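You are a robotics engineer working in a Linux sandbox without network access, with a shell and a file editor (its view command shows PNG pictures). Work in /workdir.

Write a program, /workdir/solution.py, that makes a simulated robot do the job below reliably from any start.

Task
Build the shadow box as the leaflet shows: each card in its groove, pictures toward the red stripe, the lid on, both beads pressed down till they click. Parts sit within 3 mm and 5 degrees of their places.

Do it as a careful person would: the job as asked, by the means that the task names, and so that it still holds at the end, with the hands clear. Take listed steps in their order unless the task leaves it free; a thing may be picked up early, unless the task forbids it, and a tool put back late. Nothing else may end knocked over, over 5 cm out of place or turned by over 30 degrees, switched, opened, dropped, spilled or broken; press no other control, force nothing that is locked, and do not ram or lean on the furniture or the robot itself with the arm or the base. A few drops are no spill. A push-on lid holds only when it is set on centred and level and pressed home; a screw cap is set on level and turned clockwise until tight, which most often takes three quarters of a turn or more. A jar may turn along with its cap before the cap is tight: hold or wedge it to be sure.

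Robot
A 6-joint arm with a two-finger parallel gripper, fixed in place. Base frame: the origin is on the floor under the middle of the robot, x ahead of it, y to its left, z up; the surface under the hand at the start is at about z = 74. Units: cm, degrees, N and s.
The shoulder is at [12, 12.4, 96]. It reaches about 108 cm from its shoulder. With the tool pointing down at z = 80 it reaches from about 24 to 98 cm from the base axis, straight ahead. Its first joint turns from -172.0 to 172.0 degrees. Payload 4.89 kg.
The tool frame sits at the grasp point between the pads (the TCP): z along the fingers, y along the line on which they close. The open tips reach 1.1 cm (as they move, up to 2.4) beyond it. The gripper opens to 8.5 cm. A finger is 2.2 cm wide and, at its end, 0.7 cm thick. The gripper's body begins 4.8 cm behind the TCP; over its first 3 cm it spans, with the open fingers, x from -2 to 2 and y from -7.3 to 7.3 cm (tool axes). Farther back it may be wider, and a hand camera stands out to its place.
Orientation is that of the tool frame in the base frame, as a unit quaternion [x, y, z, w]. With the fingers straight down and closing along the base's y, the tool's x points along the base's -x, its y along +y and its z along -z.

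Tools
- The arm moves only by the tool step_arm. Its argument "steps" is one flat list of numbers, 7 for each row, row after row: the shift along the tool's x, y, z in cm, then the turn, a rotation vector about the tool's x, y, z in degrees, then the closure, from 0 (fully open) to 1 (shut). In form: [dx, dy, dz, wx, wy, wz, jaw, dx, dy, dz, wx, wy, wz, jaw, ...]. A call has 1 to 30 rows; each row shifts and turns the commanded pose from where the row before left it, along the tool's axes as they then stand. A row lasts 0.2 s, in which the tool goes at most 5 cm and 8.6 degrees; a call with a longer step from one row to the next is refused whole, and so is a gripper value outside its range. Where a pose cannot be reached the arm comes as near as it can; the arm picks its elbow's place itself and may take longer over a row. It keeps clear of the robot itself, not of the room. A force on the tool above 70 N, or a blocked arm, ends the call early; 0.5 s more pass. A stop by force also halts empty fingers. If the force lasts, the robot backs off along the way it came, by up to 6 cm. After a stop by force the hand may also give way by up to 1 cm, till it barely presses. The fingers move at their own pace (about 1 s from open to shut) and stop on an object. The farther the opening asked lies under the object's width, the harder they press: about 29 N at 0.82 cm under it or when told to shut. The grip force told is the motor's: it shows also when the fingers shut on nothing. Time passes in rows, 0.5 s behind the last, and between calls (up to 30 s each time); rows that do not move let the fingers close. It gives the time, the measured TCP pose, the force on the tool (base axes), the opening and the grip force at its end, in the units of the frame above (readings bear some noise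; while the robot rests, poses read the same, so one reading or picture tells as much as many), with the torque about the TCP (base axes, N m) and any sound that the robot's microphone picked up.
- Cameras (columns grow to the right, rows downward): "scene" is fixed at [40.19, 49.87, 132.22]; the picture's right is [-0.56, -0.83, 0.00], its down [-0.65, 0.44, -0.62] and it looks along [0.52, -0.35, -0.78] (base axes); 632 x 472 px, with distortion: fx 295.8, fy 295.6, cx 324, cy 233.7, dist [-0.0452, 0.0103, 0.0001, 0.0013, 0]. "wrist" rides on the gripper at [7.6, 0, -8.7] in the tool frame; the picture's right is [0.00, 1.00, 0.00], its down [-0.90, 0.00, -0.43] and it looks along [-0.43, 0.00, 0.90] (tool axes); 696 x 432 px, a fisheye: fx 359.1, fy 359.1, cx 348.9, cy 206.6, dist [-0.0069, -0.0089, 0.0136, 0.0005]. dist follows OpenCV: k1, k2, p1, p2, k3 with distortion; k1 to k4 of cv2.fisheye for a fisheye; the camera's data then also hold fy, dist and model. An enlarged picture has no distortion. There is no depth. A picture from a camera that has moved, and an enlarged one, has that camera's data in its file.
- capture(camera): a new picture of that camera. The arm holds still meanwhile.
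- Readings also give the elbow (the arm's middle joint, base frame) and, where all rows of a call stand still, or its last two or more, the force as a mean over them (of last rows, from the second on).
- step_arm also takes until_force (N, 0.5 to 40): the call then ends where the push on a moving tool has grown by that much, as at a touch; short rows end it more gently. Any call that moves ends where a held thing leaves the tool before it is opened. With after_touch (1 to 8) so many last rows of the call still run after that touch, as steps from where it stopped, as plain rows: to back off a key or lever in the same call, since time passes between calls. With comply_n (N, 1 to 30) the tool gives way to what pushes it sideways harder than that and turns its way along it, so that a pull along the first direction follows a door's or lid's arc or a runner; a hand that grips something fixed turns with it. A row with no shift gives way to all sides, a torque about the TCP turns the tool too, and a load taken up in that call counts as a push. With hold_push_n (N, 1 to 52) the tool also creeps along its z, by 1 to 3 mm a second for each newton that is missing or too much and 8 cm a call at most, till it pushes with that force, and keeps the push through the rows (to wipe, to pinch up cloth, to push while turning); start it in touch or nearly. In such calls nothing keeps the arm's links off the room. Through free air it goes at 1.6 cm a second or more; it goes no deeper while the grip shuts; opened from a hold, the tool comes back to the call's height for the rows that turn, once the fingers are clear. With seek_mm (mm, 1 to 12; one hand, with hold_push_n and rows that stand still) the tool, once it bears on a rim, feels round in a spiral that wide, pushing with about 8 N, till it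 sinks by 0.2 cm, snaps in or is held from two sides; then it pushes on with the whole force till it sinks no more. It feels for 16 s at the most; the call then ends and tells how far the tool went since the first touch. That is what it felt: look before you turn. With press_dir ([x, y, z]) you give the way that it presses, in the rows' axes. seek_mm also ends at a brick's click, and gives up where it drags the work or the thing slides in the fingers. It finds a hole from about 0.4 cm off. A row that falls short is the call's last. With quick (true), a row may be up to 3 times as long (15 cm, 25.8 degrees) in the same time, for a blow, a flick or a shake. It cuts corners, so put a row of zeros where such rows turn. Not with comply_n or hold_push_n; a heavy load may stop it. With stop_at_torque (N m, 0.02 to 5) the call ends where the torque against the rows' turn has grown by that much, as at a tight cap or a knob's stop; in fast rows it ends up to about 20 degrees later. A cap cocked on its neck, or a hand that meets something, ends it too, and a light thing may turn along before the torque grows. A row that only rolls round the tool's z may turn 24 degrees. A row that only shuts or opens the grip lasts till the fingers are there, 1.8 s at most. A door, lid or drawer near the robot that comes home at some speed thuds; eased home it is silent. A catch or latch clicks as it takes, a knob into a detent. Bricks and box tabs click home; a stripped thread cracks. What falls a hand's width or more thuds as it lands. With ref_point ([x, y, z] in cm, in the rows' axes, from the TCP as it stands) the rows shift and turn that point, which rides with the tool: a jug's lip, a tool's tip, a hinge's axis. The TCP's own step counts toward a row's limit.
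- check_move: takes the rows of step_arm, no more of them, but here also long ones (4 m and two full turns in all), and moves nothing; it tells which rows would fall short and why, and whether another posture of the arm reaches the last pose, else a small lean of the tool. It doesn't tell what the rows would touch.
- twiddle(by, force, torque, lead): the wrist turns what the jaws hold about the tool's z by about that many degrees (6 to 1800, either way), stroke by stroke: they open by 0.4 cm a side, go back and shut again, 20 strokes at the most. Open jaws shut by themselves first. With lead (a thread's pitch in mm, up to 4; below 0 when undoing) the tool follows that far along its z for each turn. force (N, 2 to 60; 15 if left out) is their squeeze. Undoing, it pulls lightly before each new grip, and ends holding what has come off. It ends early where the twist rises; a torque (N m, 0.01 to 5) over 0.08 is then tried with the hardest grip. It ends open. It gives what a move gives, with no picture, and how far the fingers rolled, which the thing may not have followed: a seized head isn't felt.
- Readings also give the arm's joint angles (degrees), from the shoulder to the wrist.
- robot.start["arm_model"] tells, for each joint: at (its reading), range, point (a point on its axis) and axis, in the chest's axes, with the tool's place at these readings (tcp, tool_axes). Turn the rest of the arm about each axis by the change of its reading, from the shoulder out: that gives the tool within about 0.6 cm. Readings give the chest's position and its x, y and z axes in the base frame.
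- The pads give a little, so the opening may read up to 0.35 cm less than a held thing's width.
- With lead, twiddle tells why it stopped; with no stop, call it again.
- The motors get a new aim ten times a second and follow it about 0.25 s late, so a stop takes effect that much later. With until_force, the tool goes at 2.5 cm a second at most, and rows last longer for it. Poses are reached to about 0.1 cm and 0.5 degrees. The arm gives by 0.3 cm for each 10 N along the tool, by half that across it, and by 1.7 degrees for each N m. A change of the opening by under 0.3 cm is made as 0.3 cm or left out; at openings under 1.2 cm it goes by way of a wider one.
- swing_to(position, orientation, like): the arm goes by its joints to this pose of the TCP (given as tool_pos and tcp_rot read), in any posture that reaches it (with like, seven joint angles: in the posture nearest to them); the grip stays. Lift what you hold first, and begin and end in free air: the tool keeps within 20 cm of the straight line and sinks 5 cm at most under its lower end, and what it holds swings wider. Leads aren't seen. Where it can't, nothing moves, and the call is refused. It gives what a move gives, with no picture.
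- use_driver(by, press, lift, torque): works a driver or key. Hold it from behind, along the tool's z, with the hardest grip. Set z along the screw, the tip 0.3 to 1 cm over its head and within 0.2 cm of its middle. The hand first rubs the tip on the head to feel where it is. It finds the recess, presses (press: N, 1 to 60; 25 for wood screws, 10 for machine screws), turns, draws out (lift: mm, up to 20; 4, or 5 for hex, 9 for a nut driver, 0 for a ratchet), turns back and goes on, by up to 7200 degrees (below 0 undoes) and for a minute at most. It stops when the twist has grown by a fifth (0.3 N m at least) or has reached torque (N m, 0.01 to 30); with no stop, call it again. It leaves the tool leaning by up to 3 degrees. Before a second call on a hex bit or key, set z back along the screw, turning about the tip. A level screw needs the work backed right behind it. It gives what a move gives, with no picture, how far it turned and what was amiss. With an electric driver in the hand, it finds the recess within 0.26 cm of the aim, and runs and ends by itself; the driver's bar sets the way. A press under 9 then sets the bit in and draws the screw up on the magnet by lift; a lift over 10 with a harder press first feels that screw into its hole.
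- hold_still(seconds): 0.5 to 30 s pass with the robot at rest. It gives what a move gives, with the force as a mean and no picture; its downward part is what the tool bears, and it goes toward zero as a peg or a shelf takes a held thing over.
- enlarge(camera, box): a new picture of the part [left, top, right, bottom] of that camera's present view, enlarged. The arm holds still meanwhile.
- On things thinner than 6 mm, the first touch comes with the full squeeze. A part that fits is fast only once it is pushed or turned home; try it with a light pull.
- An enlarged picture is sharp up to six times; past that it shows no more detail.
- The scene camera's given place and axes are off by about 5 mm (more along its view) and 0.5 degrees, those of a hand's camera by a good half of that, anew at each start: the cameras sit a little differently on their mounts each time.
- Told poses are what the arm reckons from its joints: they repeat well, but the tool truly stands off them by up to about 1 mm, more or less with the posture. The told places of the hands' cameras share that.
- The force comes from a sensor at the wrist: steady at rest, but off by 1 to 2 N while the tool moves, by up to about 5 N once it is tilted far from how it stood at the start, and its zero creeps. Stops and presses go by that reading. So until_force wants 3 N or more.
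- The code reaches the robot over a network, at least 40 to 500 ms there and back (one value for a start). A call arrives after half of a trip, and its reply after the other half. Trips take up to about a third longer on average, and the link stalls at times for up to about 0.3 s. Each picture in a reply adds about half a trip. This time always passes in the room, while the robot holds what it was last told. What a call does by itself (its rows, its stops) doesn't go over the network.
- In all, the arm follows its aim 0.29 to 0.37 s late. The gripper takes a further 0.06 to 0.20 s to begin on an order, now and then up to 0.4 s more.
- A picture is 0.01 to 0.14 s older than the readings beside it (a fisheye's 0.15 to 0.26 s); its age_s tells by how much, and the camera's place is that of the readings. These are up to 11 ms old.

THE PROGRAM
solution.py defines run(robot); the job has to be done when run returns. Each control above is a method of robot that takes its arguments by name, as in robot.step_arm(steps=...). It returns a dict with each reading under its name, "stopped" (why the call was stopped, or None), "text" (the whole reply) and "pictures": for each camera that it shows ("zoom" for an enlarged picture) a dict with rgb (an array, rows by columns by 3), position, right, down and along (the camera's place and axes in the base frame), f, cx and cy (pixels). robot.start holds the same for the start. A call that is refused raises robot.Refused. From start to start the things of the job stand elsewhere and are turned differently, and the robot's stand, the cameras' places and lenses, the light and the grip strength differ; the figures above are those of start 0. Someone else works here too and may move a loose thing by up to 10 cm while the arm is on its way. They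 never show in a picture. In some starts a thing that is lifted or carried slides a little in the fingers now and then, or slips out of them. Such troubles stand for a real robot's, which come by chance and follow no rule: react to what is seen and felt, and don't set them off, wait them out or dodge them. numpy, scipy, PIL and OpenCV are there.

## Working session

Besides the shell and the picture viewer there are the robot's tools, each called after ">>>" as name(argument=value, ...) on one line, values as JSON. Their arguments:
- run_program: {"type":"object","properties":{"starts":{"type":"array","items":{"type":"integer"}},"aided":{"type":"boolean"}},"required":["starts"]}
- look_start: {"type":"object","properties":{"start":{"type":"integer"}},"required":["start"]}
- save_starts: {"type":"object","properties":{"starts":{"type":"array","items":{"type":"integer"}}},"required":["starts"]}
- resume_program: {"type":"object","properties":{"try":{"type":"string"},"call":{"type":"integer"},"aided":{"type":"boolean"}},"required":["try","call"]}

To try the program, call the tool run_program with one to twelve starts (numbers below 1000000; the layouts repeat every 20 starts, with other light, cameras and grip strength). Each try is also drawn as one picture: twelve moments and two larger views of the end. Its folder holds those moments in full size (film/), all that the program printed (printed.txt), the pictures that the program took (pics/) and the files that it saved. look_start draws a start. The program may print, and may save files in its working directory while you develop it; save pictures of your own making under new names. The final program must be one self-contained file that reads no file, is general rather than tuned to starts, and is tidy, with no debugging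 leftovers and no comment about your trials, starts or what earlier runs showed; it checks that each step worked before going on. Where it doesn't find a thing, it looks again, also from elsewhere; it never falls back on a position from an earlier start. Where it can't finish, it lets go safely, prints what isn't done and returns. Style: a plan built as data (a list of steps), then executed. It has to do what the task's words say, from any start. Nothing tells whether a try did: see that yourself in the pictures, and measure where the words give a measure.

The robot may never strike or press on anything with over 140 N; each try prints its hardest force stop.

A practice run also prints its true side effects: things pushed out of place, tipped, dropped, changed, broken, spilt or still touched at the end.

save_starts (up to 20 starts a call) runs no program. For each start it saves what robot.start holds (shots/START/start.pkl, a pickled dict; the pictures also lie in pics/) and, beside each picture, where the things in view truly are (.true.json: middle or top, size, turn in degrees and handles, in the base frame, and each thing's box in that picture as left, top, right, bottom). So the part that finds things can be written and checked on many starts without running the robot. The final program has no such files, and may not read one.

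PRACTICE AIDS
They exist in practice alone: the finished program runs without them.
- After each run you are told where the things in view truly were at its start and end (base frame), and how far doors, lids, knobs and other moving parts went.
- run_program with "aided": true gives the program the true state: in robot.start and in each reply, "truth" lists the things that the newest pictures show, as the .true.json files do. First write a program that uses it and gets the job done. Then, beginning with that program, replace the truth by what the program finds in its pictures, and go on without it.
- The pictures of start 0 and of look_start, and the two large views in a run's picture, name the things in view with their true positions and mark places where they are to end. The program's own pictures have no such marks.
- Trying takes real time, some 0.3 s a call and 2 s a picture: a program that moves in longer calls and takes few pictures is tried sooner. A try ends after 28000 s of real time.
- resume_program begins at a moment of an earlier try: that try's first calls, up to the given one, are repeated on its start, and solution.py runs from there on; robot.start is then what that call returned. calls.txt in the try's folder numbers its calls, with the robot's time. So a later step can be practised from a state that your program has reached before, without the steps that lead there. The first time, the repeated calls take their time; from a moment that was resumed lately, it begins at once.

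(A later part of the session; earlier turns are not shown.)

View /workdir/pics/m_scene_0.png

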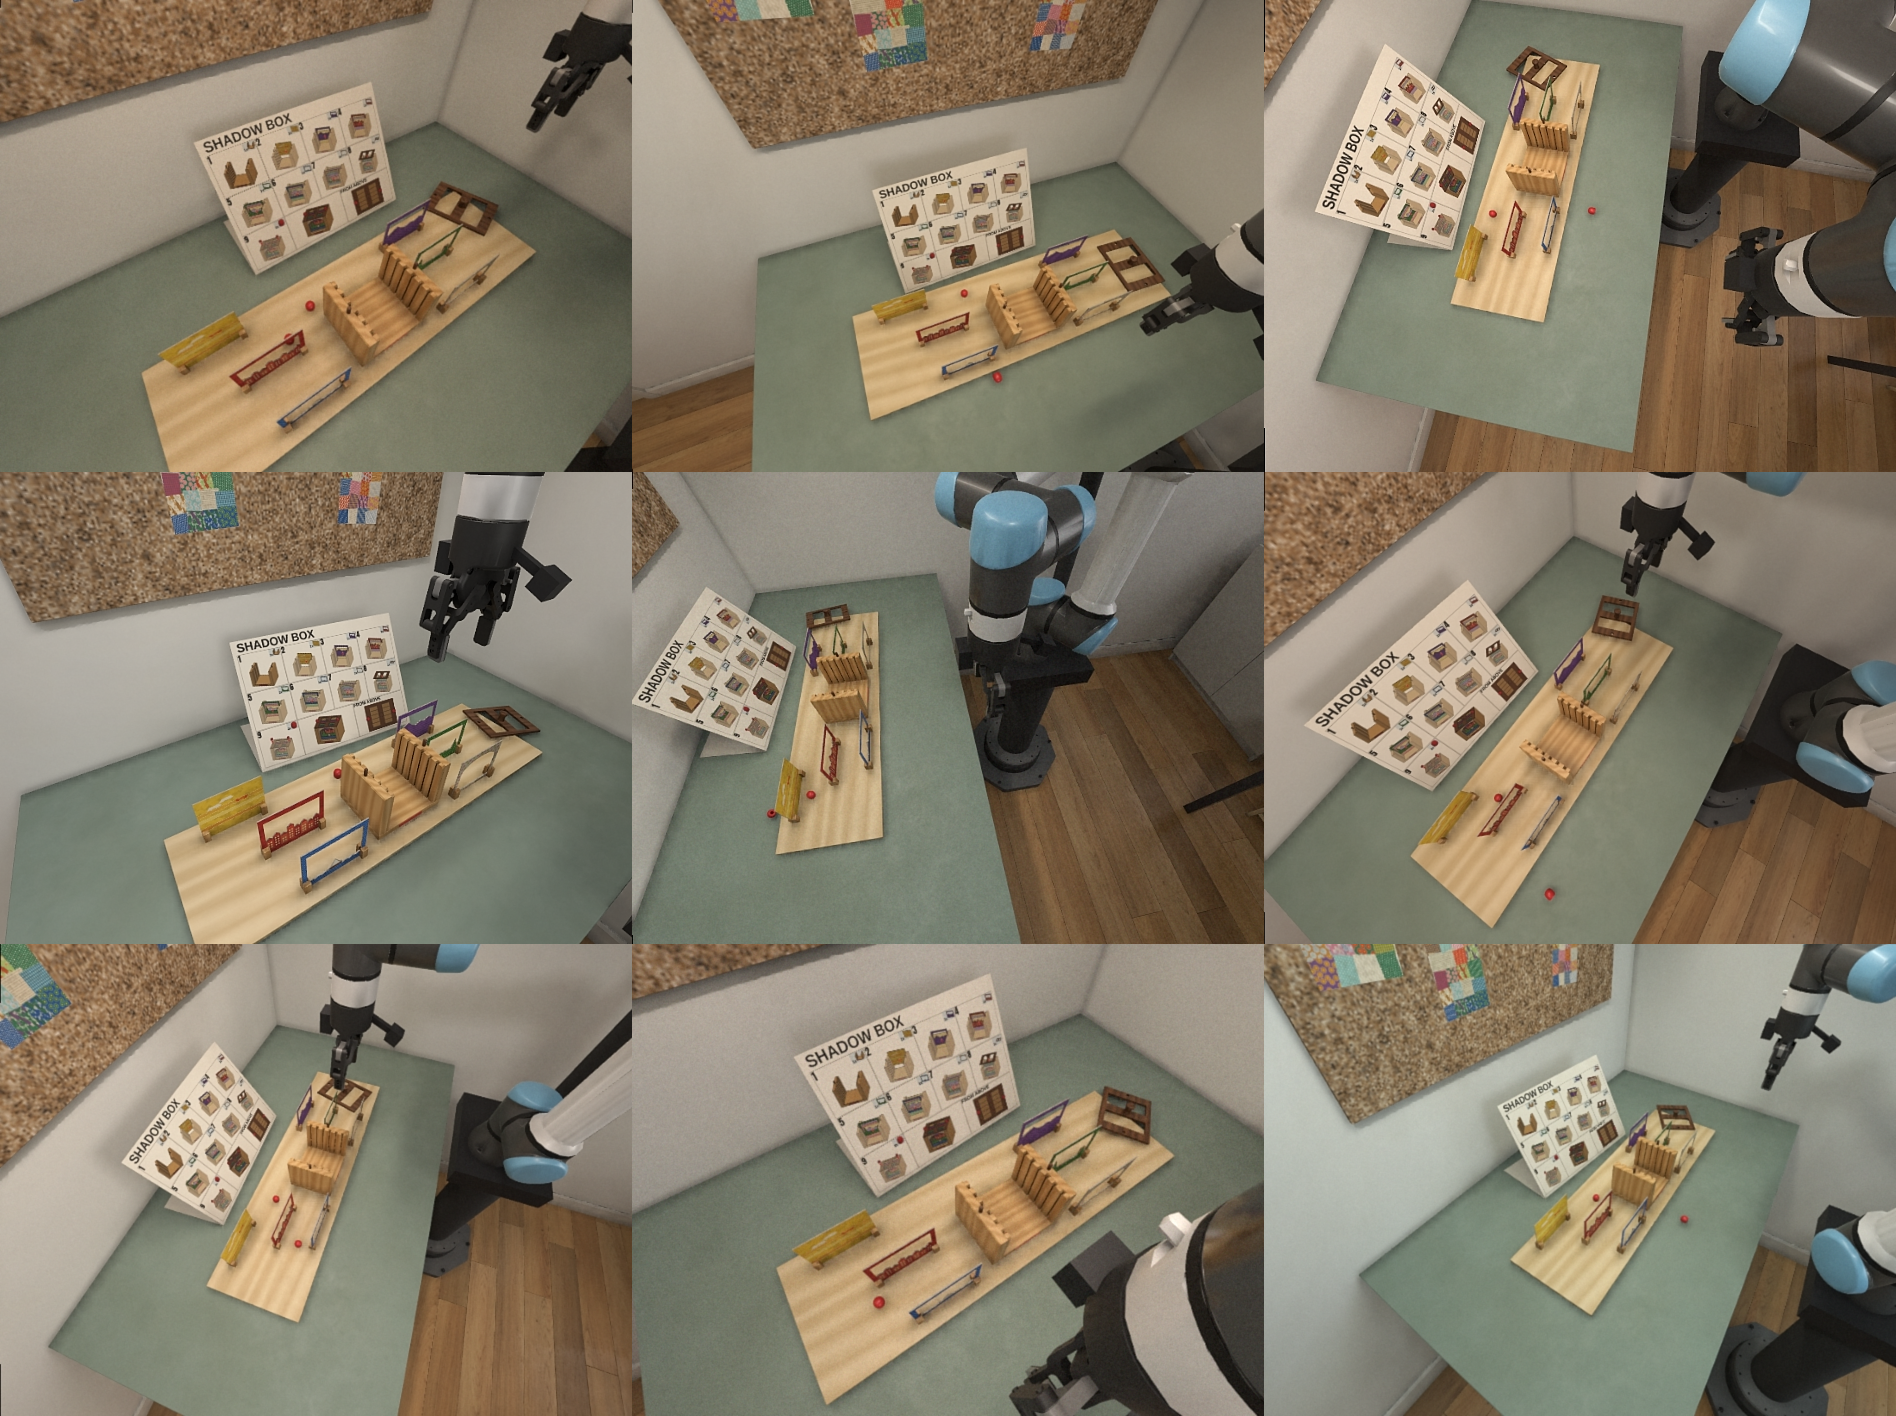

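View /workdir/pics/m_scene_9.png

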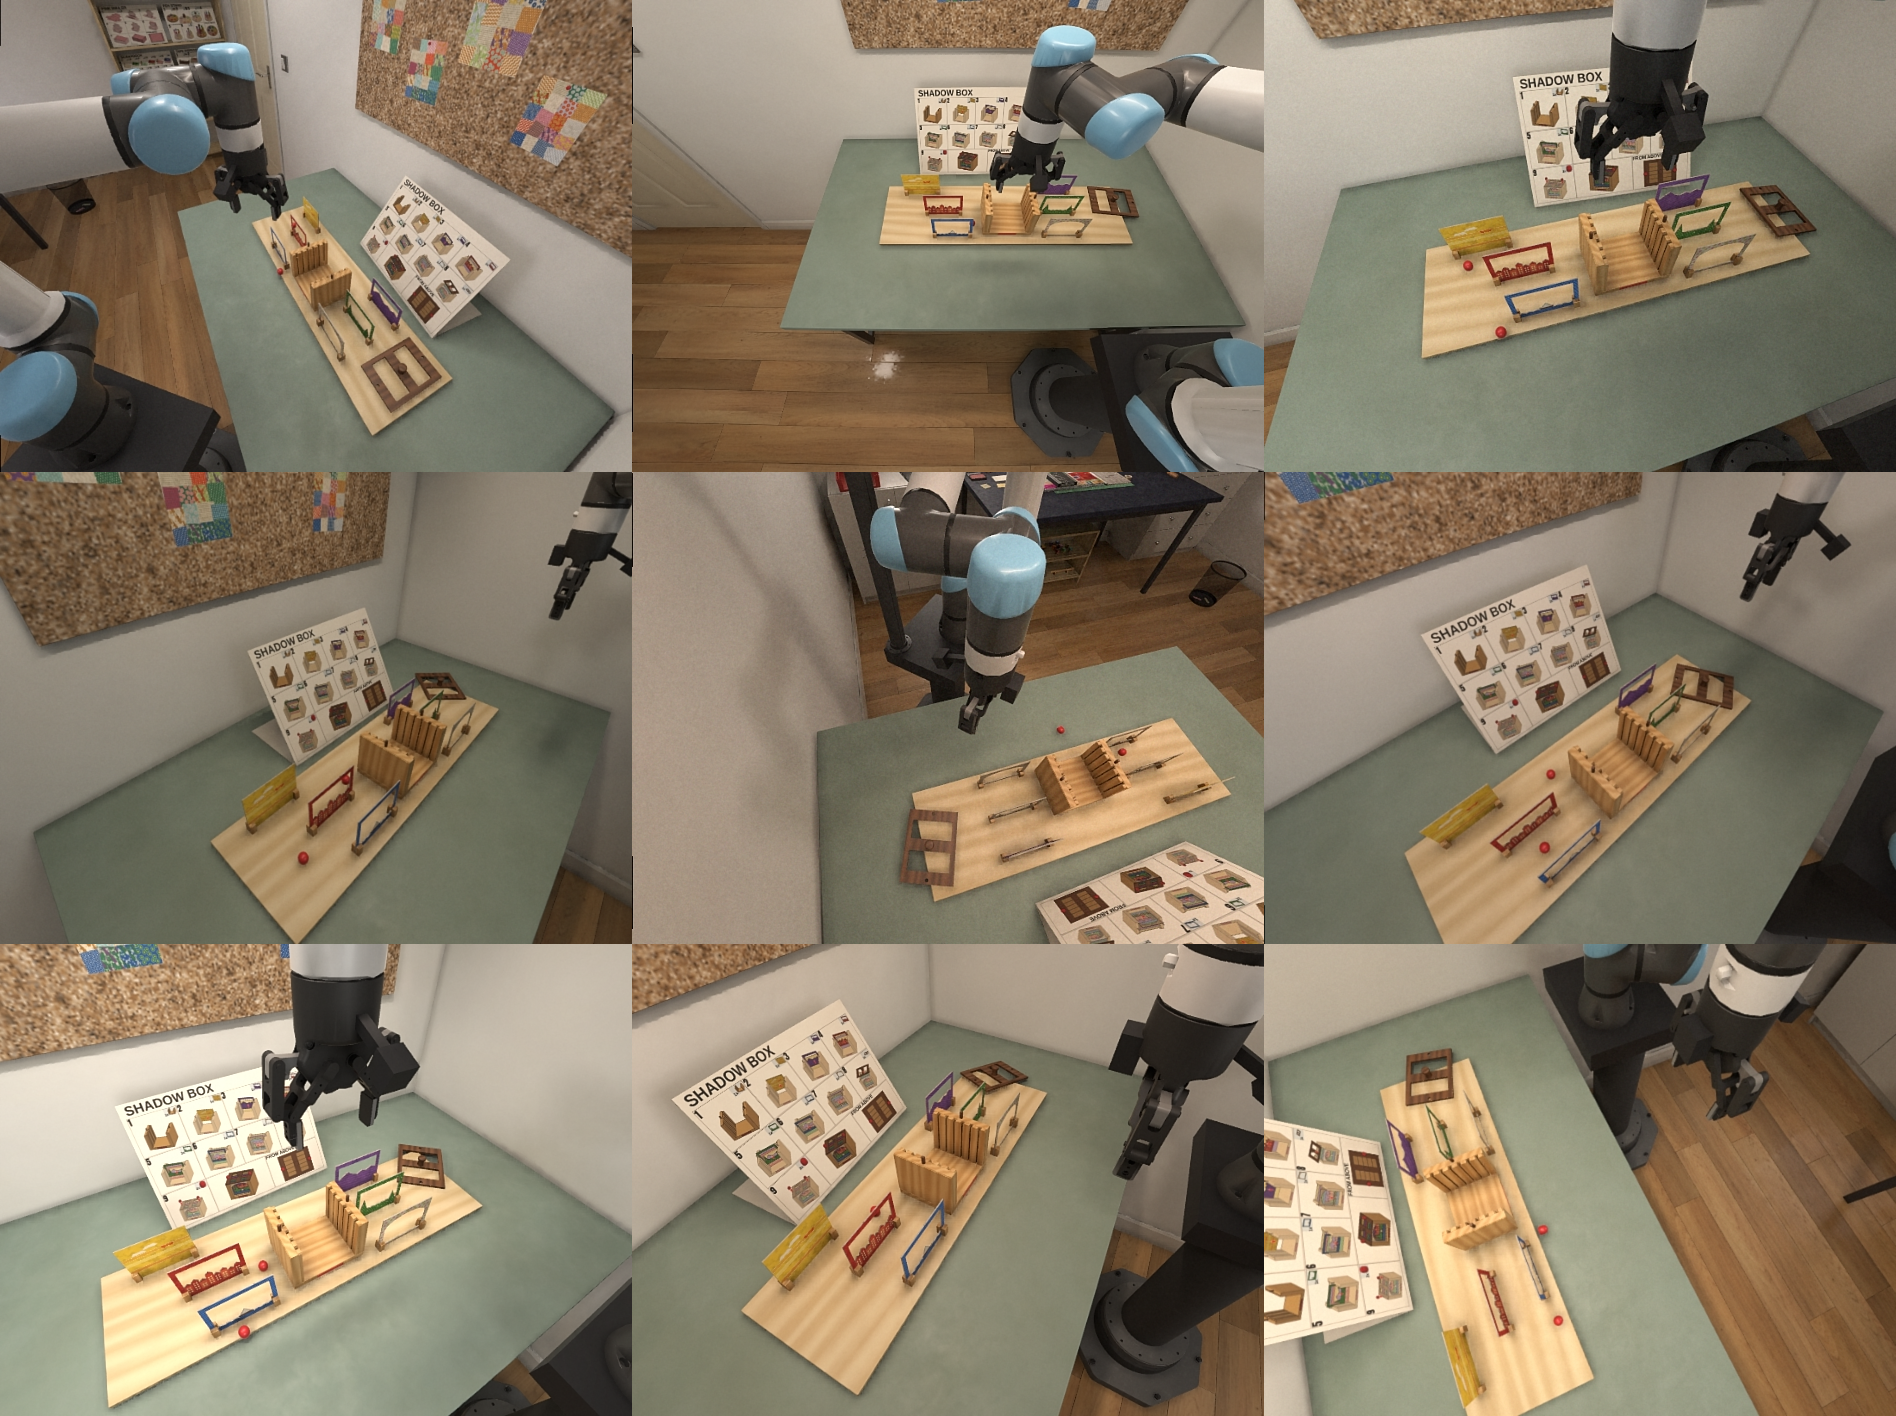

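```bash
cd /workdir; mkdir -p dev; cat > dev/base.py <<'E'
import numpy as np, cv2
from scipy.spatial.transform import Rotation as Rot

def down(yaw):
    """tool pointing down, its x axis at this heading (deg)"""
    c,s=np.cos(np.radians(yaw)),np.sin(np.radians(yaw))
    return np.array([[c,s,0],[s,-c,0],[0,0,-1.]])

class Arm:
    def __init__(s,robot):
        s.r=robot; s.last=robot.start; s.jaw=0.0
        s.sync()
    def sync(s):
        s.p=np.array(s.last['tool_pos'],float); s.R=Rot.from_quat(s.last['tcp_rot']).as_matrix()
    def rows(s,p,R,jaw,step=4.5,turn=8.0):
        p=np.array(p,float)
        rv=Rot.from_matrix(s.R.T@R).as_rotvec()
        n=max(1,int(np.ceil(max(np.linalg.norm(p-s.p)/step,np.degrees(np.linalg.norm(rv))/turn))))
        out=[];Rc=s.R
        for i in range(n):
            out.append([*(Rc.T@(p-s.p)/n),*np.degrees(rv/n),jaw])
            Rc=Rc@Rot.from_rotvec(rv/n).as_matrix()
        return out
    def go(s,p,R=None,jaw=None,step=4.5,turn=8.0,**kw):
        R=s.R if R is None else R
        if jaw is not None: s.jaw=jaw
        rows=s.rows(p,R,s.jaw,step,turn)
        for i in range(0,len(rows),30):
            s.last=s.r.step_arm(steps=[float(v) for r in rows[i:i+30] for v in r],**kw)
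            if s.last['stopped']: break
        s.p=np.array(p,float); s.R=R
        if s.last['stopped']: print('STOP',s.last['text']); s.sync()
        return s.last
E
cat > dev/e1.py <<'E'
def run(robot):
    a=Arm(robot)
    r=robot.enlarge(camera='scene',box=[185,75,405,280]); print(r['text'], r['pictures']['zoom'].keys())
    r=robot.enlarge(camera='scene',box=[190,100,310,200])
    r=robot.enlarge(camera='scene',box=[280,80,400,170])
    r=robot.enlarge(camera='scene',box=[220,170,400,280])
    r=robot.enlarge(camera='scene',box=[300,235,450,370])
    r=robot.enlarge(camera='scene',box=[270,290,330,350])
    r=robot.enlarge(camera='scene',box=[415,170,510,245])
    r=a.go([55,28,104],down(180)); print(r['text'],r['pictures'].keys())
    r=robot.capture(camera='wrist'); print(r['text'])
    r=a.go([55,28,95],down(180)); print(r['text'])
    r=robot.capture(camera='wrist')
    r=a.go([55,28,95],down(90)); print(r['text'])
    r=robot.capture(camera='wrist')
    r=a.go([57,10,92],down(90)); print(r['text'])
    r=robot.capture(camera='wrist')
    r=a.go([65,-10,90],down(90)); print(r['text'])
    r=robot.capture(camera='wrist')
    r=a.go([65,-10,100],down(180)); 
    r=a.go([50,28,100],down(180)); 
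    R=down(180)@Rot.from_euler('y',-35,degrees=True).as_matrix(); print(R)
    r=a.go([62,25,100],R); print(r['text'])
    r=robot.capture(camera='wrist')
    r=robot.enlarge(camera='wrist',box=[150,0,550,300]); print(r['text'], r['pictures']['zoom'])
E
cat dev/base.py dev/e1.py > solution.py
```

```text
(no output)
```

>>> run_program(starts=[0], aided=true)

```text
start 0: the program ran to its end; ended at 20 s after 22 calls; force stops 0; side effects: none; picture: runs/003_start0/film.png
truly, at the start (base frame, cm): yellow sunset card middle [66.5, 57.0, 80.1], turned -90.0 degrees; purple hill card middle [66.5, 10.0, 80.1], turned -90.0 degrees; red town card middle [57.5, 49.0, 80.1], turned -90.0 degrees; green tree card middle [57.5, 10.0, 80.1], turned -90.0 degrees; blue river card middle [48.5, 46.0, 80.1], turned -90.0 degrees; cream arch card middle [48.5, 10.0, 80.1], turned -90.0 degrees; slotted lid middle [65.2, -10.3, 76.6], turned -160.0 degrees; red end bead middle [63.9, 37.5, 76.1], turned 68.0 degrees; red end bead middle [60.4, 44.4, 76.1], turned -79.0 degrees
truly, at the end (base frame, cm): yellow sunset card middle [66.5, 57.0, 80.1], turned -90.0 degrees; purple hill card middle [66.5, 10.0, 80.1], turned -90.0 degrees; red town card middle [57.5, 49.0, 80.1], turned -90.0 degrees; green tree card middle [57.5, 10.0, 80.1], turned -90.0 degrees; blue river card middle [48.5, 46.0, 80.1], turned -90.0 degrees; cream arch card middle [48.5, 10.0, 80.1], turned -90.0 degrees; slotted lid middle [65.2, -10.3, 76.6], turned -160.0 degrees; red end bead middle [63.9, 37.5, 76.1], turned 68.0 degrees; red end bead middle [60.4, 44.4, 76.1], turned -79.0 degrees; grooved case middle [55.0, 28.0, 81.8], turned -90.0 degrees; shadow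 box project board middle [58.0, 28.0, 75.7], turned -90.0 degrees; shadow box leaflet middle [87.2, 22.3, 87.3], turned -90.0 degrees
 allow a turn about the tool's z of: [90.0, -260.0]
chest position: [-0.01, 0.01, 95.99]
chest axes: [[1.0, -0.0001, 0.0], [0.0001, 1.0, 0.0], [0.0, 0.0, 1.0]]
t: 12.1
tool_pos: [64.96, -10.13, 90.03]
tcp_rot: [0.707, 0.707, 0.0, -0.002]
force: [-0.6, 0.4, 0.0]
wrist_torque: [-0.09, -0.06, -0.02]
gripper_width: 8.52
finger_force: 0.1
joint angles: [-22.7, 21.4, 0.0, 101.5, 122.6, 89.9, 67.3]
elbow: [20.59, -5.42, 135.62]
joints allow a turn about the tool's z of: [100.0, -240.0]
chest position: [-0.01, 0.01, 95.99]
chest axes: [[1.0, -0.0001, 0.0], [0.0001, 1.0, 0.0], [0.0, 0.0, 1.0]]
[[-8.19152044e-01  1.22464680e-16  5.73576436e-01]
 [ 1.00317193e-16  1.00000000e+00 -7.02428547e-17]
 [-5.73576436e-01  0.00000000e+00 -8.19152044e-01]]
t: 19.8
tool_pos: [62.05, 24.97, 100.03]
tcp_rot: [-0.001, 0.954, 0.0, 0.298]
force: [-1.7, 0.9, -1.8]
wrist_torque: [-0.12, -0.37, -0.09]
gripper_width: 8.52
finger_force: 0.1
joint angles: [14.7, 10.2, 0.0, 116.6, 160.6, 98.2, 12.1]
elbow: [13.1, 2.62, 137.79]
joints allow a turn about the tool's z of: [160.0, -180.0]
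chest position: [-0.01, 0.01, 95.99]
chest axes: [[1.0, 0.0, 0.0], [0.0, 1.0, 0.0], [0.0, 0.0, 1.0]]
1.34 times; it has an f, cx and cy of its own {'position': array([ 50.85,  24.95, 102.78]), 'right': array([-0.0026,  1.    ,  0.0011]), 'down': array([4.957e-01, 2.000e-04, 8.685e-01]), 'along': array([ 0.8685,  0.0029, -0.4957]), 'f': 481.8, 'cx': 345.4, 'cy': 455.6, 'age_s': 0.208, 'rgb': array([[[131, 103,  72],
        [146, 116,  85],
        [146, 115,  80],
        ...,
        [ 98,  59,  26],
        [ 97,  57,  27],
        [ 99,  61,  29]],

       [[138, 111,  77],
        [140, 112,  78],
        [142, 113,  80],
        ...,
        [100,  62,  29],
        [100,  61,  29],
        [103,  66,  32]],

       [[141, 110,  78],
        [142, 111,  78],
        [144, 114,  81],
        ...,
        [ 99,  62,  27],
        [100,  63,  29],
        [103,  65,  33]],

       ...,

       [[ 21,  17,  13],
        [ 22,  18,  13],
        [ 23,  20,  14],
        ...,
        [ 16,  11,   9],
        [ 19,  15,  15],
        [ 23,  22,  20]],

       [[ 20,  17,  10],
        [ 22,  19,  14],
        [ 23,  20,  14],
        ...,
        [ 15,  13,   9],
        [ 19,  17,  14],
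        [ 20,  20,  16]],

       [[ 22,  19,  10],
        [ 21,  16,  10],
        [ 23,  21,  13],
        ...,
        [ 18,  14,  11],
        [ 20,  16,  12],
        [ 18,  12,  10]]], shape=(696, 696, 3), dtype=uint8)}
```

```bash
cd /workdir; ls runs/003_start0 runs/003_start0/pics; cat runs/003_start0/calls.txt; head -30 runs/003_start0/printed.txt; python3 -c "
import cv2,glob
for f in sorted(glob.glob('runs/003_start0/pics/*.png')): print(f,cv2.imread(f).shape)"
```

```text
runs/003_start0:
calls.txt
film
film.png
pics
printed.txt
solution.py

runs/003_start0/pics:
000_scene.json
000_scene.png
000_wrist.json
000_wrist.png
001_zoom.json
001_zoom.png
002_zoom.json
002_zoom.png
003_zoom.json
003_zoom.png
004_zoom.json
004_zoom.png
005_zoom.json
005_zoom.png
006_zoom.json
006_zoom.png
007_zoom.json
007_zoom.png
009_wrist.json
009_wrist.png
012_wrist.json
012_wrist.png
014_wrist.json
014_wrist.png
017_wrist.json
017_wrist.png
019_wrist.json
019_wrist.png
024_wrist.json
024_wrist.png
025_zoom.json
025_zoom.png
1 0.1 s enlarge
2 0.3 s enlarge
3 0.4 s enlarge
4 0.6 s enlarge
5 0.8 s enlarge
6 0.9 s enlarge
7 1.1 s enlarge
8 3.8 s step_arm
9 3.9 s capture
10 5.0 s step_arm
11 5.1 s capture
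12 8.3 s step_arm
13 8.4 s capture
14 10.2 s step_arm
15 10.3 s capture
16 12.1 s step_arm
17 12.2 s capture
18 15.3 s step_arm
19 18.1 s step_arm
20 19.8 s step_arm
21 19.9 s capture
22 20.1 s enlarge
2.26 times; it has an f, cx and cy of its own dict_keys(['position', 'right', 'down', 'along', 'f', 'cx', 'cy', 'age_s', 'rgb'])
t: 3.8
tool_pos: [55.01, 27.95, 103.93]
tcp_rot: [0.0, 1.0, -0.001, 0.0]
force: [0.1, -0.3, 0.0]
wrist_torque: [0.03, 0.01, -0.02]
gripper_width: 8.52
finger_force: 0.0
joint angles: [16.0, 9.3, 0.0, 95.2, 104.4, 90.1, 16.0]
elbow: [12.4, 2.61, 137.91]
joints allow a turn about the tool's z of: [160.0, -190.0]
chest position: [-0.01, 0.01, 95.99]
chest axes: [[1.0, 0.0001, 0.0], [-0.0001, 1.0, 0.0], [0.0, 0.0, 1.0]] dict_keys([])
taken
t: 5.0
tool_pos: [54.98, 27.91, 95.05]
tcp_rot: [0.0, 1.0, 0.0, -0.001]
force: [-0.4, 0.0, -0.1]
wrist_torque: [0.0, -0.05, -0.02]
gripper_width: 8.52
finger_force: 0.1
joint angles: [15.9, 13.6, 0.0, 103.8, 117.4, 90.0, 15.9]
elbow: [15.41, 3.41, 137.31]
joints allow a turn about the tool's z of: [160.0, -190.0]
chest position: [-0.01, 0.01, 95.99]
chest axes: [[1.0, 0.0, 0.0], [0.0, 1.0, 0.0], [0.0, 0.0, 1.0]]
t: 8.3
tool_pos: [55.0, 27.96, 95.05]
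tcp_rot: [0.708, 0.706, 0.0, -0.001]
force: [-0.2, -0.2, 0.0]
runs/003_start0/pics/000_scene.png (472, 632, 3)
runs/003_start0/pics/000_wrist.png (432, 696, 3)
runs/003_start0/pics/001_zoom.png (472, 632, 3)
runs/003_start0/pics/002_zoom.png (472, 632, 3)
runs/003_start0/pics/003_zoom.png (472, 632, 3)
runs/003_start0/pics/004_zoom.png (472, 632, 3)
runs/003_start0/pics/005_zoom.png (472, 632, 3)
runs/003_start0/pics/006_zoom.png (472, 632, 3)
runs/003_start0/pics/007_zoom.png (472, 632, 3)
runs/003_start0/pics/009_wrist.png (432, 696, 3)
runs/003_start0/pics/012_wrist.png (432, 696, 3)
runs/003_start0/pics/014_wrist.png (432, 696, 3)
runs/003_start0/pics/017_wrist.png (432, 696, 3)
runs/003_start0/pics/019_wrist.png (432, 696, 3)
runs/003_start0/pics/024_wrist.png (432, 696, 3)
runs/003_start0/pics/025_zoom.png (696, 696, 3)
```

```bash
cd /workdir; cat > mont.py <<'E'
import sys,cv2,numpy as np
def mont(files,out,cols=3,w=None):
    ims=[cv2.imread(f) if isinstance(f,str) else f for f in files]
    if w: ims=[cv2.resize(i,(w,int(i.shape[0]*w/i.shape[1])),interpolation=cv2.INTER_AREA if i.shape[1]>w else cv2.INTER_CUBIC) for i in ims]
    H=max(i.shape[0] for i in ims);W=max(i.shape[1] for i in ims)
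    P=[]
    for i,f in zip(ims,files):
        c=np.zeros((H,W,3),np.uint8);c[:i.shape[0],:i.shape[1]]=i
        if isinstance(f,str): cv2.putText(c,f.split('/')[-1][:-4],(3,14),0,0.45,(255,255,255),1)
        P.append(c)
    while len(P)%cols:P.append(P[0]*0)
    cv2.imwrite(out,np.vstack([np.hstack(P[i:i+cols]) for i in range(0,len(P),cols)]))
if __name__=='__main__':
    mont(sys.argv[4:],sys.argv[1],int(sys.argv[2]),int(sys.argv[3]) or None)
E
P=runs/003_start0/pics; python3 mont.py pics/a.png 3 0 $P/00[2-7]_zoom.png;  python3 mont.py pics/b.png 2 0 $P/0{09,12,14,17,19,24}_wrist.png
```

```text
(no output)
```

View /workdir/pics/a.png

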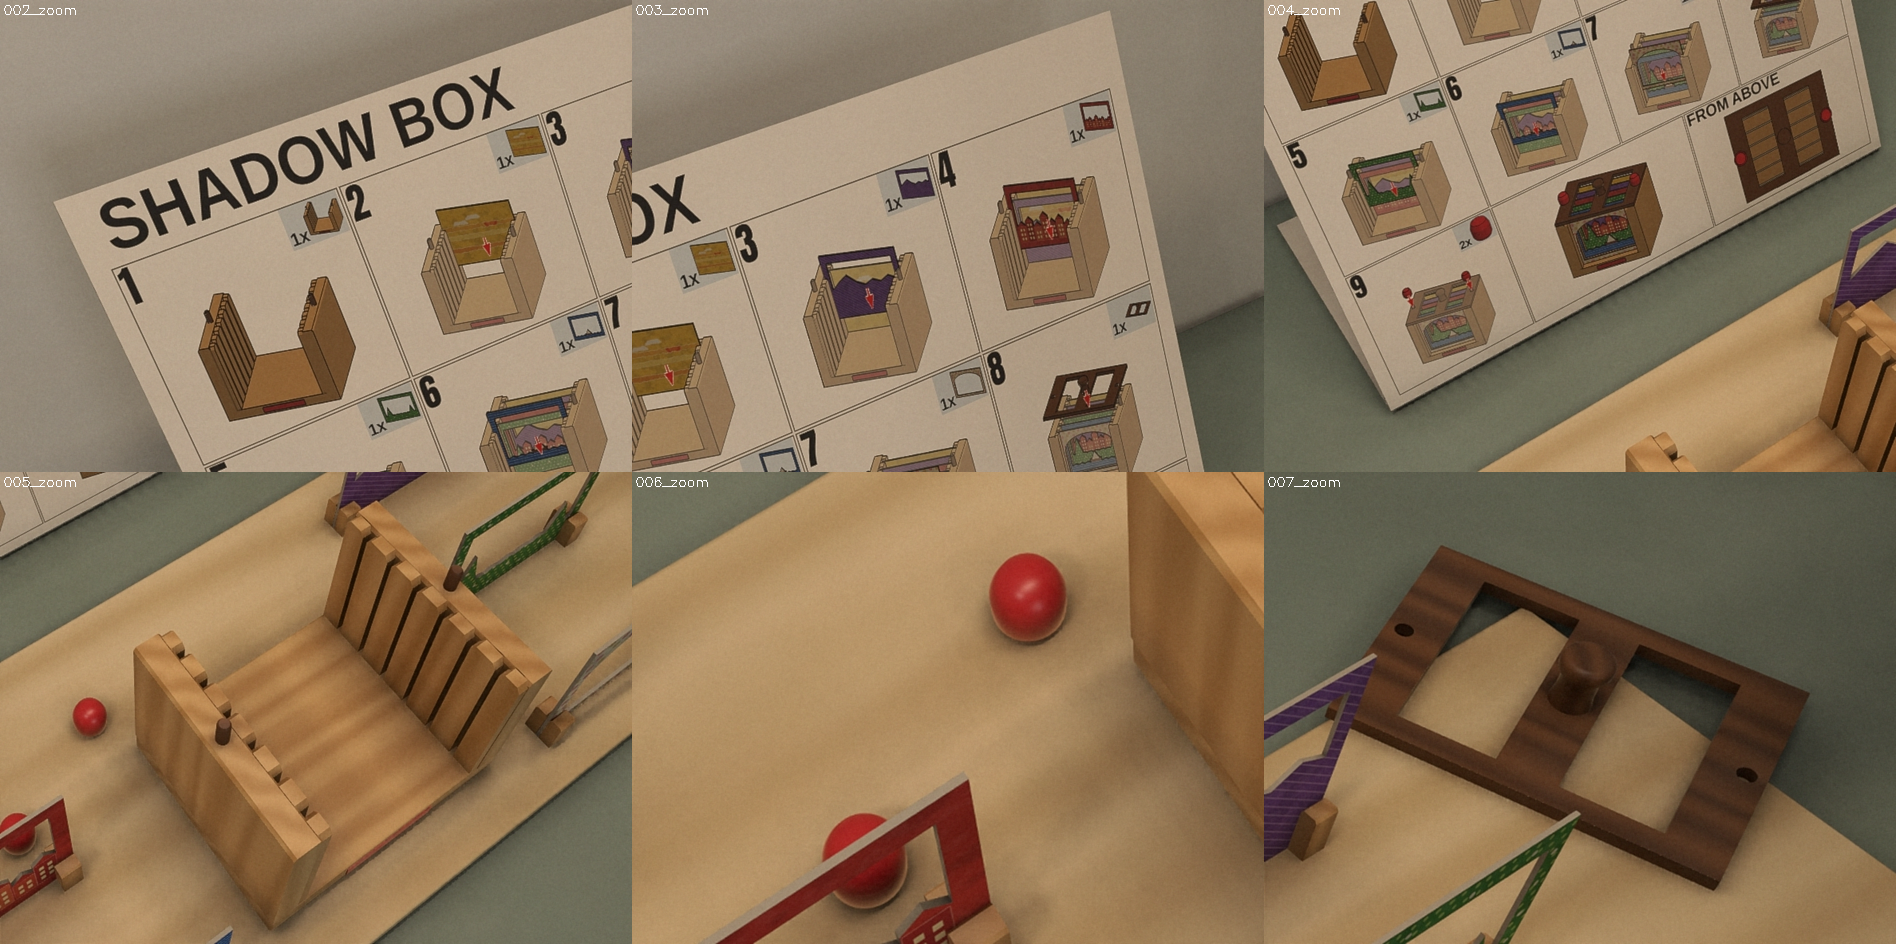

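View /workdir/pics/b.png

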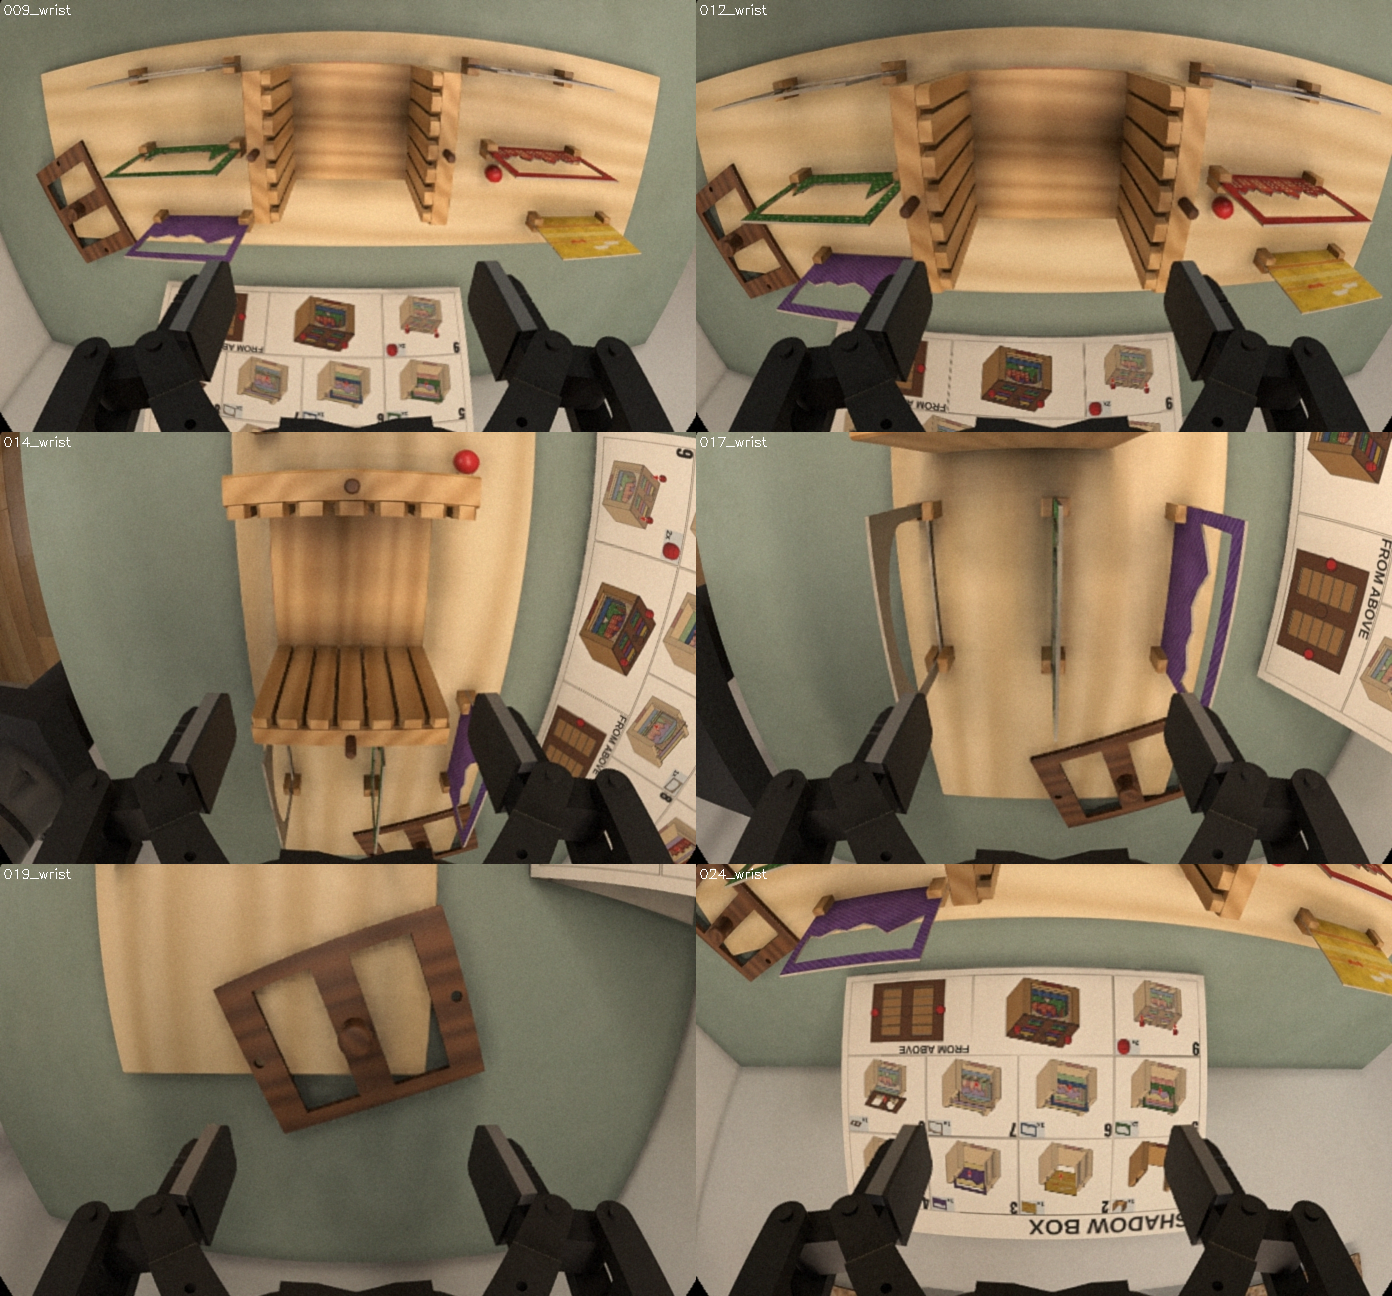

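View /workdir/runs/003_start0/film.png

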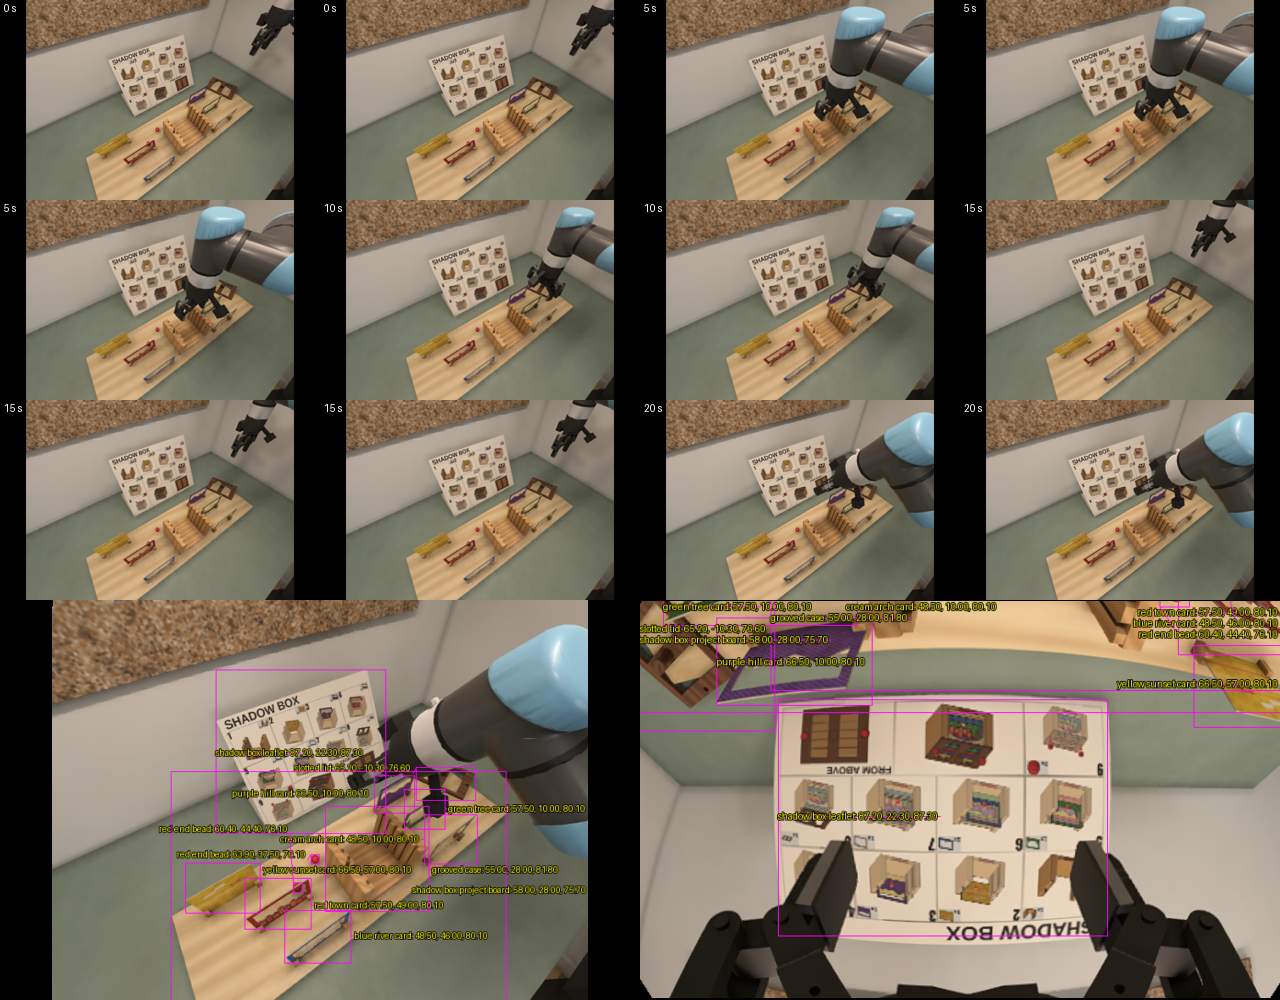

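```bash
cd /workdir; cat >> dev/base.py <<'E'

def project(cam,P):
    P=np.asarray(P,float)-cam['position']
    x,y,z=P@cam['right'],P@cam['down'],P@cam['along']
    d=cam.get('dist'); 
    if d is None: u,v=x/z,y/z
    elif cam['model']=='fisheye':
        r=np.hypot(x,y)+1e-12; t=np.arctan2(r,z); t2=t*t
        td=t*(1+t2*(d[0]+t2*(d[1]+t2*(d[2]+t2*d[3])))); u,v=x/r*td,y/r*td
    else:
        a,b=x/z,y/z; r2=a*a+b*b; k=1+r2*(d[0]+r2*(d[1]+r2*d[4]))
        u=a*k+2*d[2]*a*b+d[3]*(r2+2*a*a); v=b*k+d[2]*(r2+2*b*b)+2*d[3]*a*b
    return np.stack([cam['cx']+cam['f']*u,cam['cy']+cam.get('fy',cam['f'])*v],-1)

def wristcam(a):
    w=a.r.start['pictures']['wrist']; p0=np.array(a.r.start['tool_pos']); R0=Rot.from_quat(a.r.start['tcp_rot']).as_matrix()
    p=np.array(a.last['tool_pos']); R=Rot.from_quat(a.last['tcp_rot']).as_matrix(); D=R@R0.T
    c={k:v for k,v in w.items() if k!='rgb'}
    c['position']=p+D@(w['position']-p0)
    for k in('right','down','along'): c[k]=D@w[k]
    return c
def zoom(a,P,half):
    c=wristcam(a); u,v=project(c,P)
    u=np.clip(u,half,696-half); v=np.clip(v,half,432-half)
    return a.r.enlarge(camera='wrist',box=[int(u-half),int(v-half),int(u+half),int(v+half)])
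def look(a,P,R,dist,dv=0):
    """put the camera at dist from P, P seen dv degrees above the optical axis"""
    ang=np.radians(25.4-dv); ray=np.array([-np.sin(ang),0,np.cos(ang)])
    a.go(np.array(P)-R@(np.array([7.6,0,-8.7])+dist*ray),R)
    a.last=a.r.hold_still(seconds=0.5)
E
cat > dev/e2.py <<'E'
def run(robot):
    a=Arm(robot)
    a.go([55,28,104],down(180))
    R=down(90)
    look(a,[55,35,86],R,18,20); print(a.last['text']); robot.capture(camera='wrist')
    zoom(a,[55,35,86],150); zoom(a,[51,35,86],60); zoom(a,[55,35,86],60); zoom(a,[55,21,86],80)
    look(a,[55,21,86],R,18,20); robot.capture(camera='wrist'); zoom(a,[55,21,86],150); zoom(a,[55,21,86],60)
    a.go([55,28,100],down(180))
    R=down(180)@Rot.from_euler('y',-35,degrees=True).as_matrix()
    look(a,[50,28,82],R,28,10); print(a.last['text']); robot.capture(camera='wrist'); zoom(a,[50,28,82],150); zoom(a,[49,35,86],60);zoom(a,[49,35,76],60)
    zoom(a,[48.5,46,80],100)
    zoom(a,[48.5,10,80],100)
    a.go([45,28,102],down(180))
    a.go([55,10,100],down(180))
    R=down(90)
    look(a,[57.5,15,77],R,24,22); robot.capture(camera='wrist'); zoom(a,[57.5,15,77],60); zoom(a,[57.5,5,77],60)
    a.go([55,10,100],down(90))
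    look(a,[65.2,-10.3,76],R,22,10); robot.capture(camera='wrist'); zoom(a,[65.2,-10.3,76],170);zoom(a,[65.2,-10.3,76],60)
    for j in (0.5,0.8,0.9,1.0):
        a.go(a.p,jaw=j); a.last=robot.hold_still(seconds=0.5); print(j,a.last['gripper_width'],a.last['finger_force']); robot.capture(camera='wrist')
    zoom(a,a.p+[0,0,-1.5],60)
E
cat dev/base.py dev/e2.py > solution.py
```

```text
(no output)
```

>>> run_program(starts=[0], aided=true)

```text
start 0: the program ran to its end; ended at 41 s after 48 calls; force stops 0; side effects: none; picture: runs/004_start0/film.png
truly, at the start (base frame, cm): yellow sunset card middle [66.5, 57.0, 80.1], turned -90.0 degrees; purple hill card middle [66.5, 10.0, 80.1], turned -90.0 degrees; red town card middle [57.5, 49.0, 80.1], turned -90.0 degrees; green tree card middle [57.5, 10.0, 80.1], turned -90.0 degrees; blue river card middle [48.5, 46.0, 80.1], turned -90.0 degrees; cream arch card middle [48.5, 10.0, 80.1], turned -90.0 degrees; slotted lid middle [65.2, -10.3, 76.6], turned -160.0 degrees; red end bead middle [63.9, 37.5, 76.1], turned 68.0 degrees; red end bead middle [60.4, 44.4, 76.1], turned -79.0 degrees
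truly, at the end (base frame, cm): yellow sunset card middle [66.5, 57.0, 80.1], turned -90.0 degrees; purple hill card middle [66.5, 10.0, 80.1], turned -90.0 degrees; red town card middle [57.5, 49.0, 80.1], turned -90.0 degrees; green tree card middle [57.5, 10.0, 80.1], turned -90.0 degrees; blue river card middle [48.5, 46.0, 80.1], turned -90.0 degrees; cream arch card middle [48.5, 10.0, 80.1], turned -90.0 degrees; slotted lid middle [65.2, -10.3, 76.6], turned -160.0 degrees; red end bead middle [63.9, 37.5, 76.1], turned 68.0 degrees; red end bead middle [60.4, 44.4, 76.1], turned -79.0 degrees; shadow box leaflet middle [87.2, 22.3, 87.3], turned -90.0 degrees; grooved case middle [55.0, 28.0, 81.8], turned -90.0 degrees; shadow box project board middle [58.0, 28.0, 75.7], turned -90.0 degrees
t: 6.8
tool_pos: [55.0, 29.05, 95.28]
tcp_rot: [0.706, 0.708, -0.001, 0.001]
force: [-0.5, 0.1, 0.3]
mean force: [-0.38, 0.18, 0.43]
wrist_torque: [-0.03, -0.06, -0.01]
gripper_width: 8.52
finger_force: 0.2
joint angles: [17.1, 14.2, 0.0, 102.7, 116.8, 90.1, 106.9]
elbow: [15.8, 3.7, 137.19]
chest position: [-0.01, 0.01, 95.99]
chest axes: [[1.0, 0.0, 0.0], [0.0, 1.0, 0.0], [0.0, 0.0, 1.0]]
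t: 16.9
tool_pos: [39.62, 27.92, 97.11]
tcp_rot: [-0.001, 0.954, 0.0, 0.3]
force: [-0.5, 0.9, -1.7]
mean force: [-0.57, 0.97, -1.66]
wrist_torque: [-0.11, -0.2, -0.09]
gripper_width: 8.52
finger_force: 0.0
joint angles: [31.7, -8.5, 0.0, 140.4, 162.6, 107.5, 26.8]
elbow: [0.3, -2.71, 138.01]
chest position: [-0.01, 0.01, 95.99]
chest axes: [[1.0, 0.0, 0.0], [0.0, 1.0, 0.0], [0.0, 0.0, 1.0]]
0.5 4.24 0.1
0.8 1.72 0.0
0.9 0.88 0.1
1.0 0.0 23.6
```

```bash
cd /workdir; P=runs/004_start0/pics; ls $P/*.png | xargs -n1 basename | tr '\n' ' '; Z=($P/*zoom.png); python3 mont.py pics/a.png 3 600 ${Z[@]:0:6};  python3 mont.py pics/b.png 3 600 ${Z[@]:6:10}
```

```text
000_scene.png 000_wrist.png 005_wrist.png 006_zoom.png 007_zoom.png 008_zoom.png 009_zoom.png 012_wrist.png 013_zoom.png 014_zoom.png 020_wrist.png 021_zoom.png 022_zoom.png 023_zoom.png 024_zoom.png 025_zoom.png 031_wrist.png 032_zoom.png 033_zoom.png 038_wrist.png 039_zoom.png 040_zoom.png 044_wrist.png 047_wrist.png 051_wrist.png 054_wrist.png 055_zoom.png 
```

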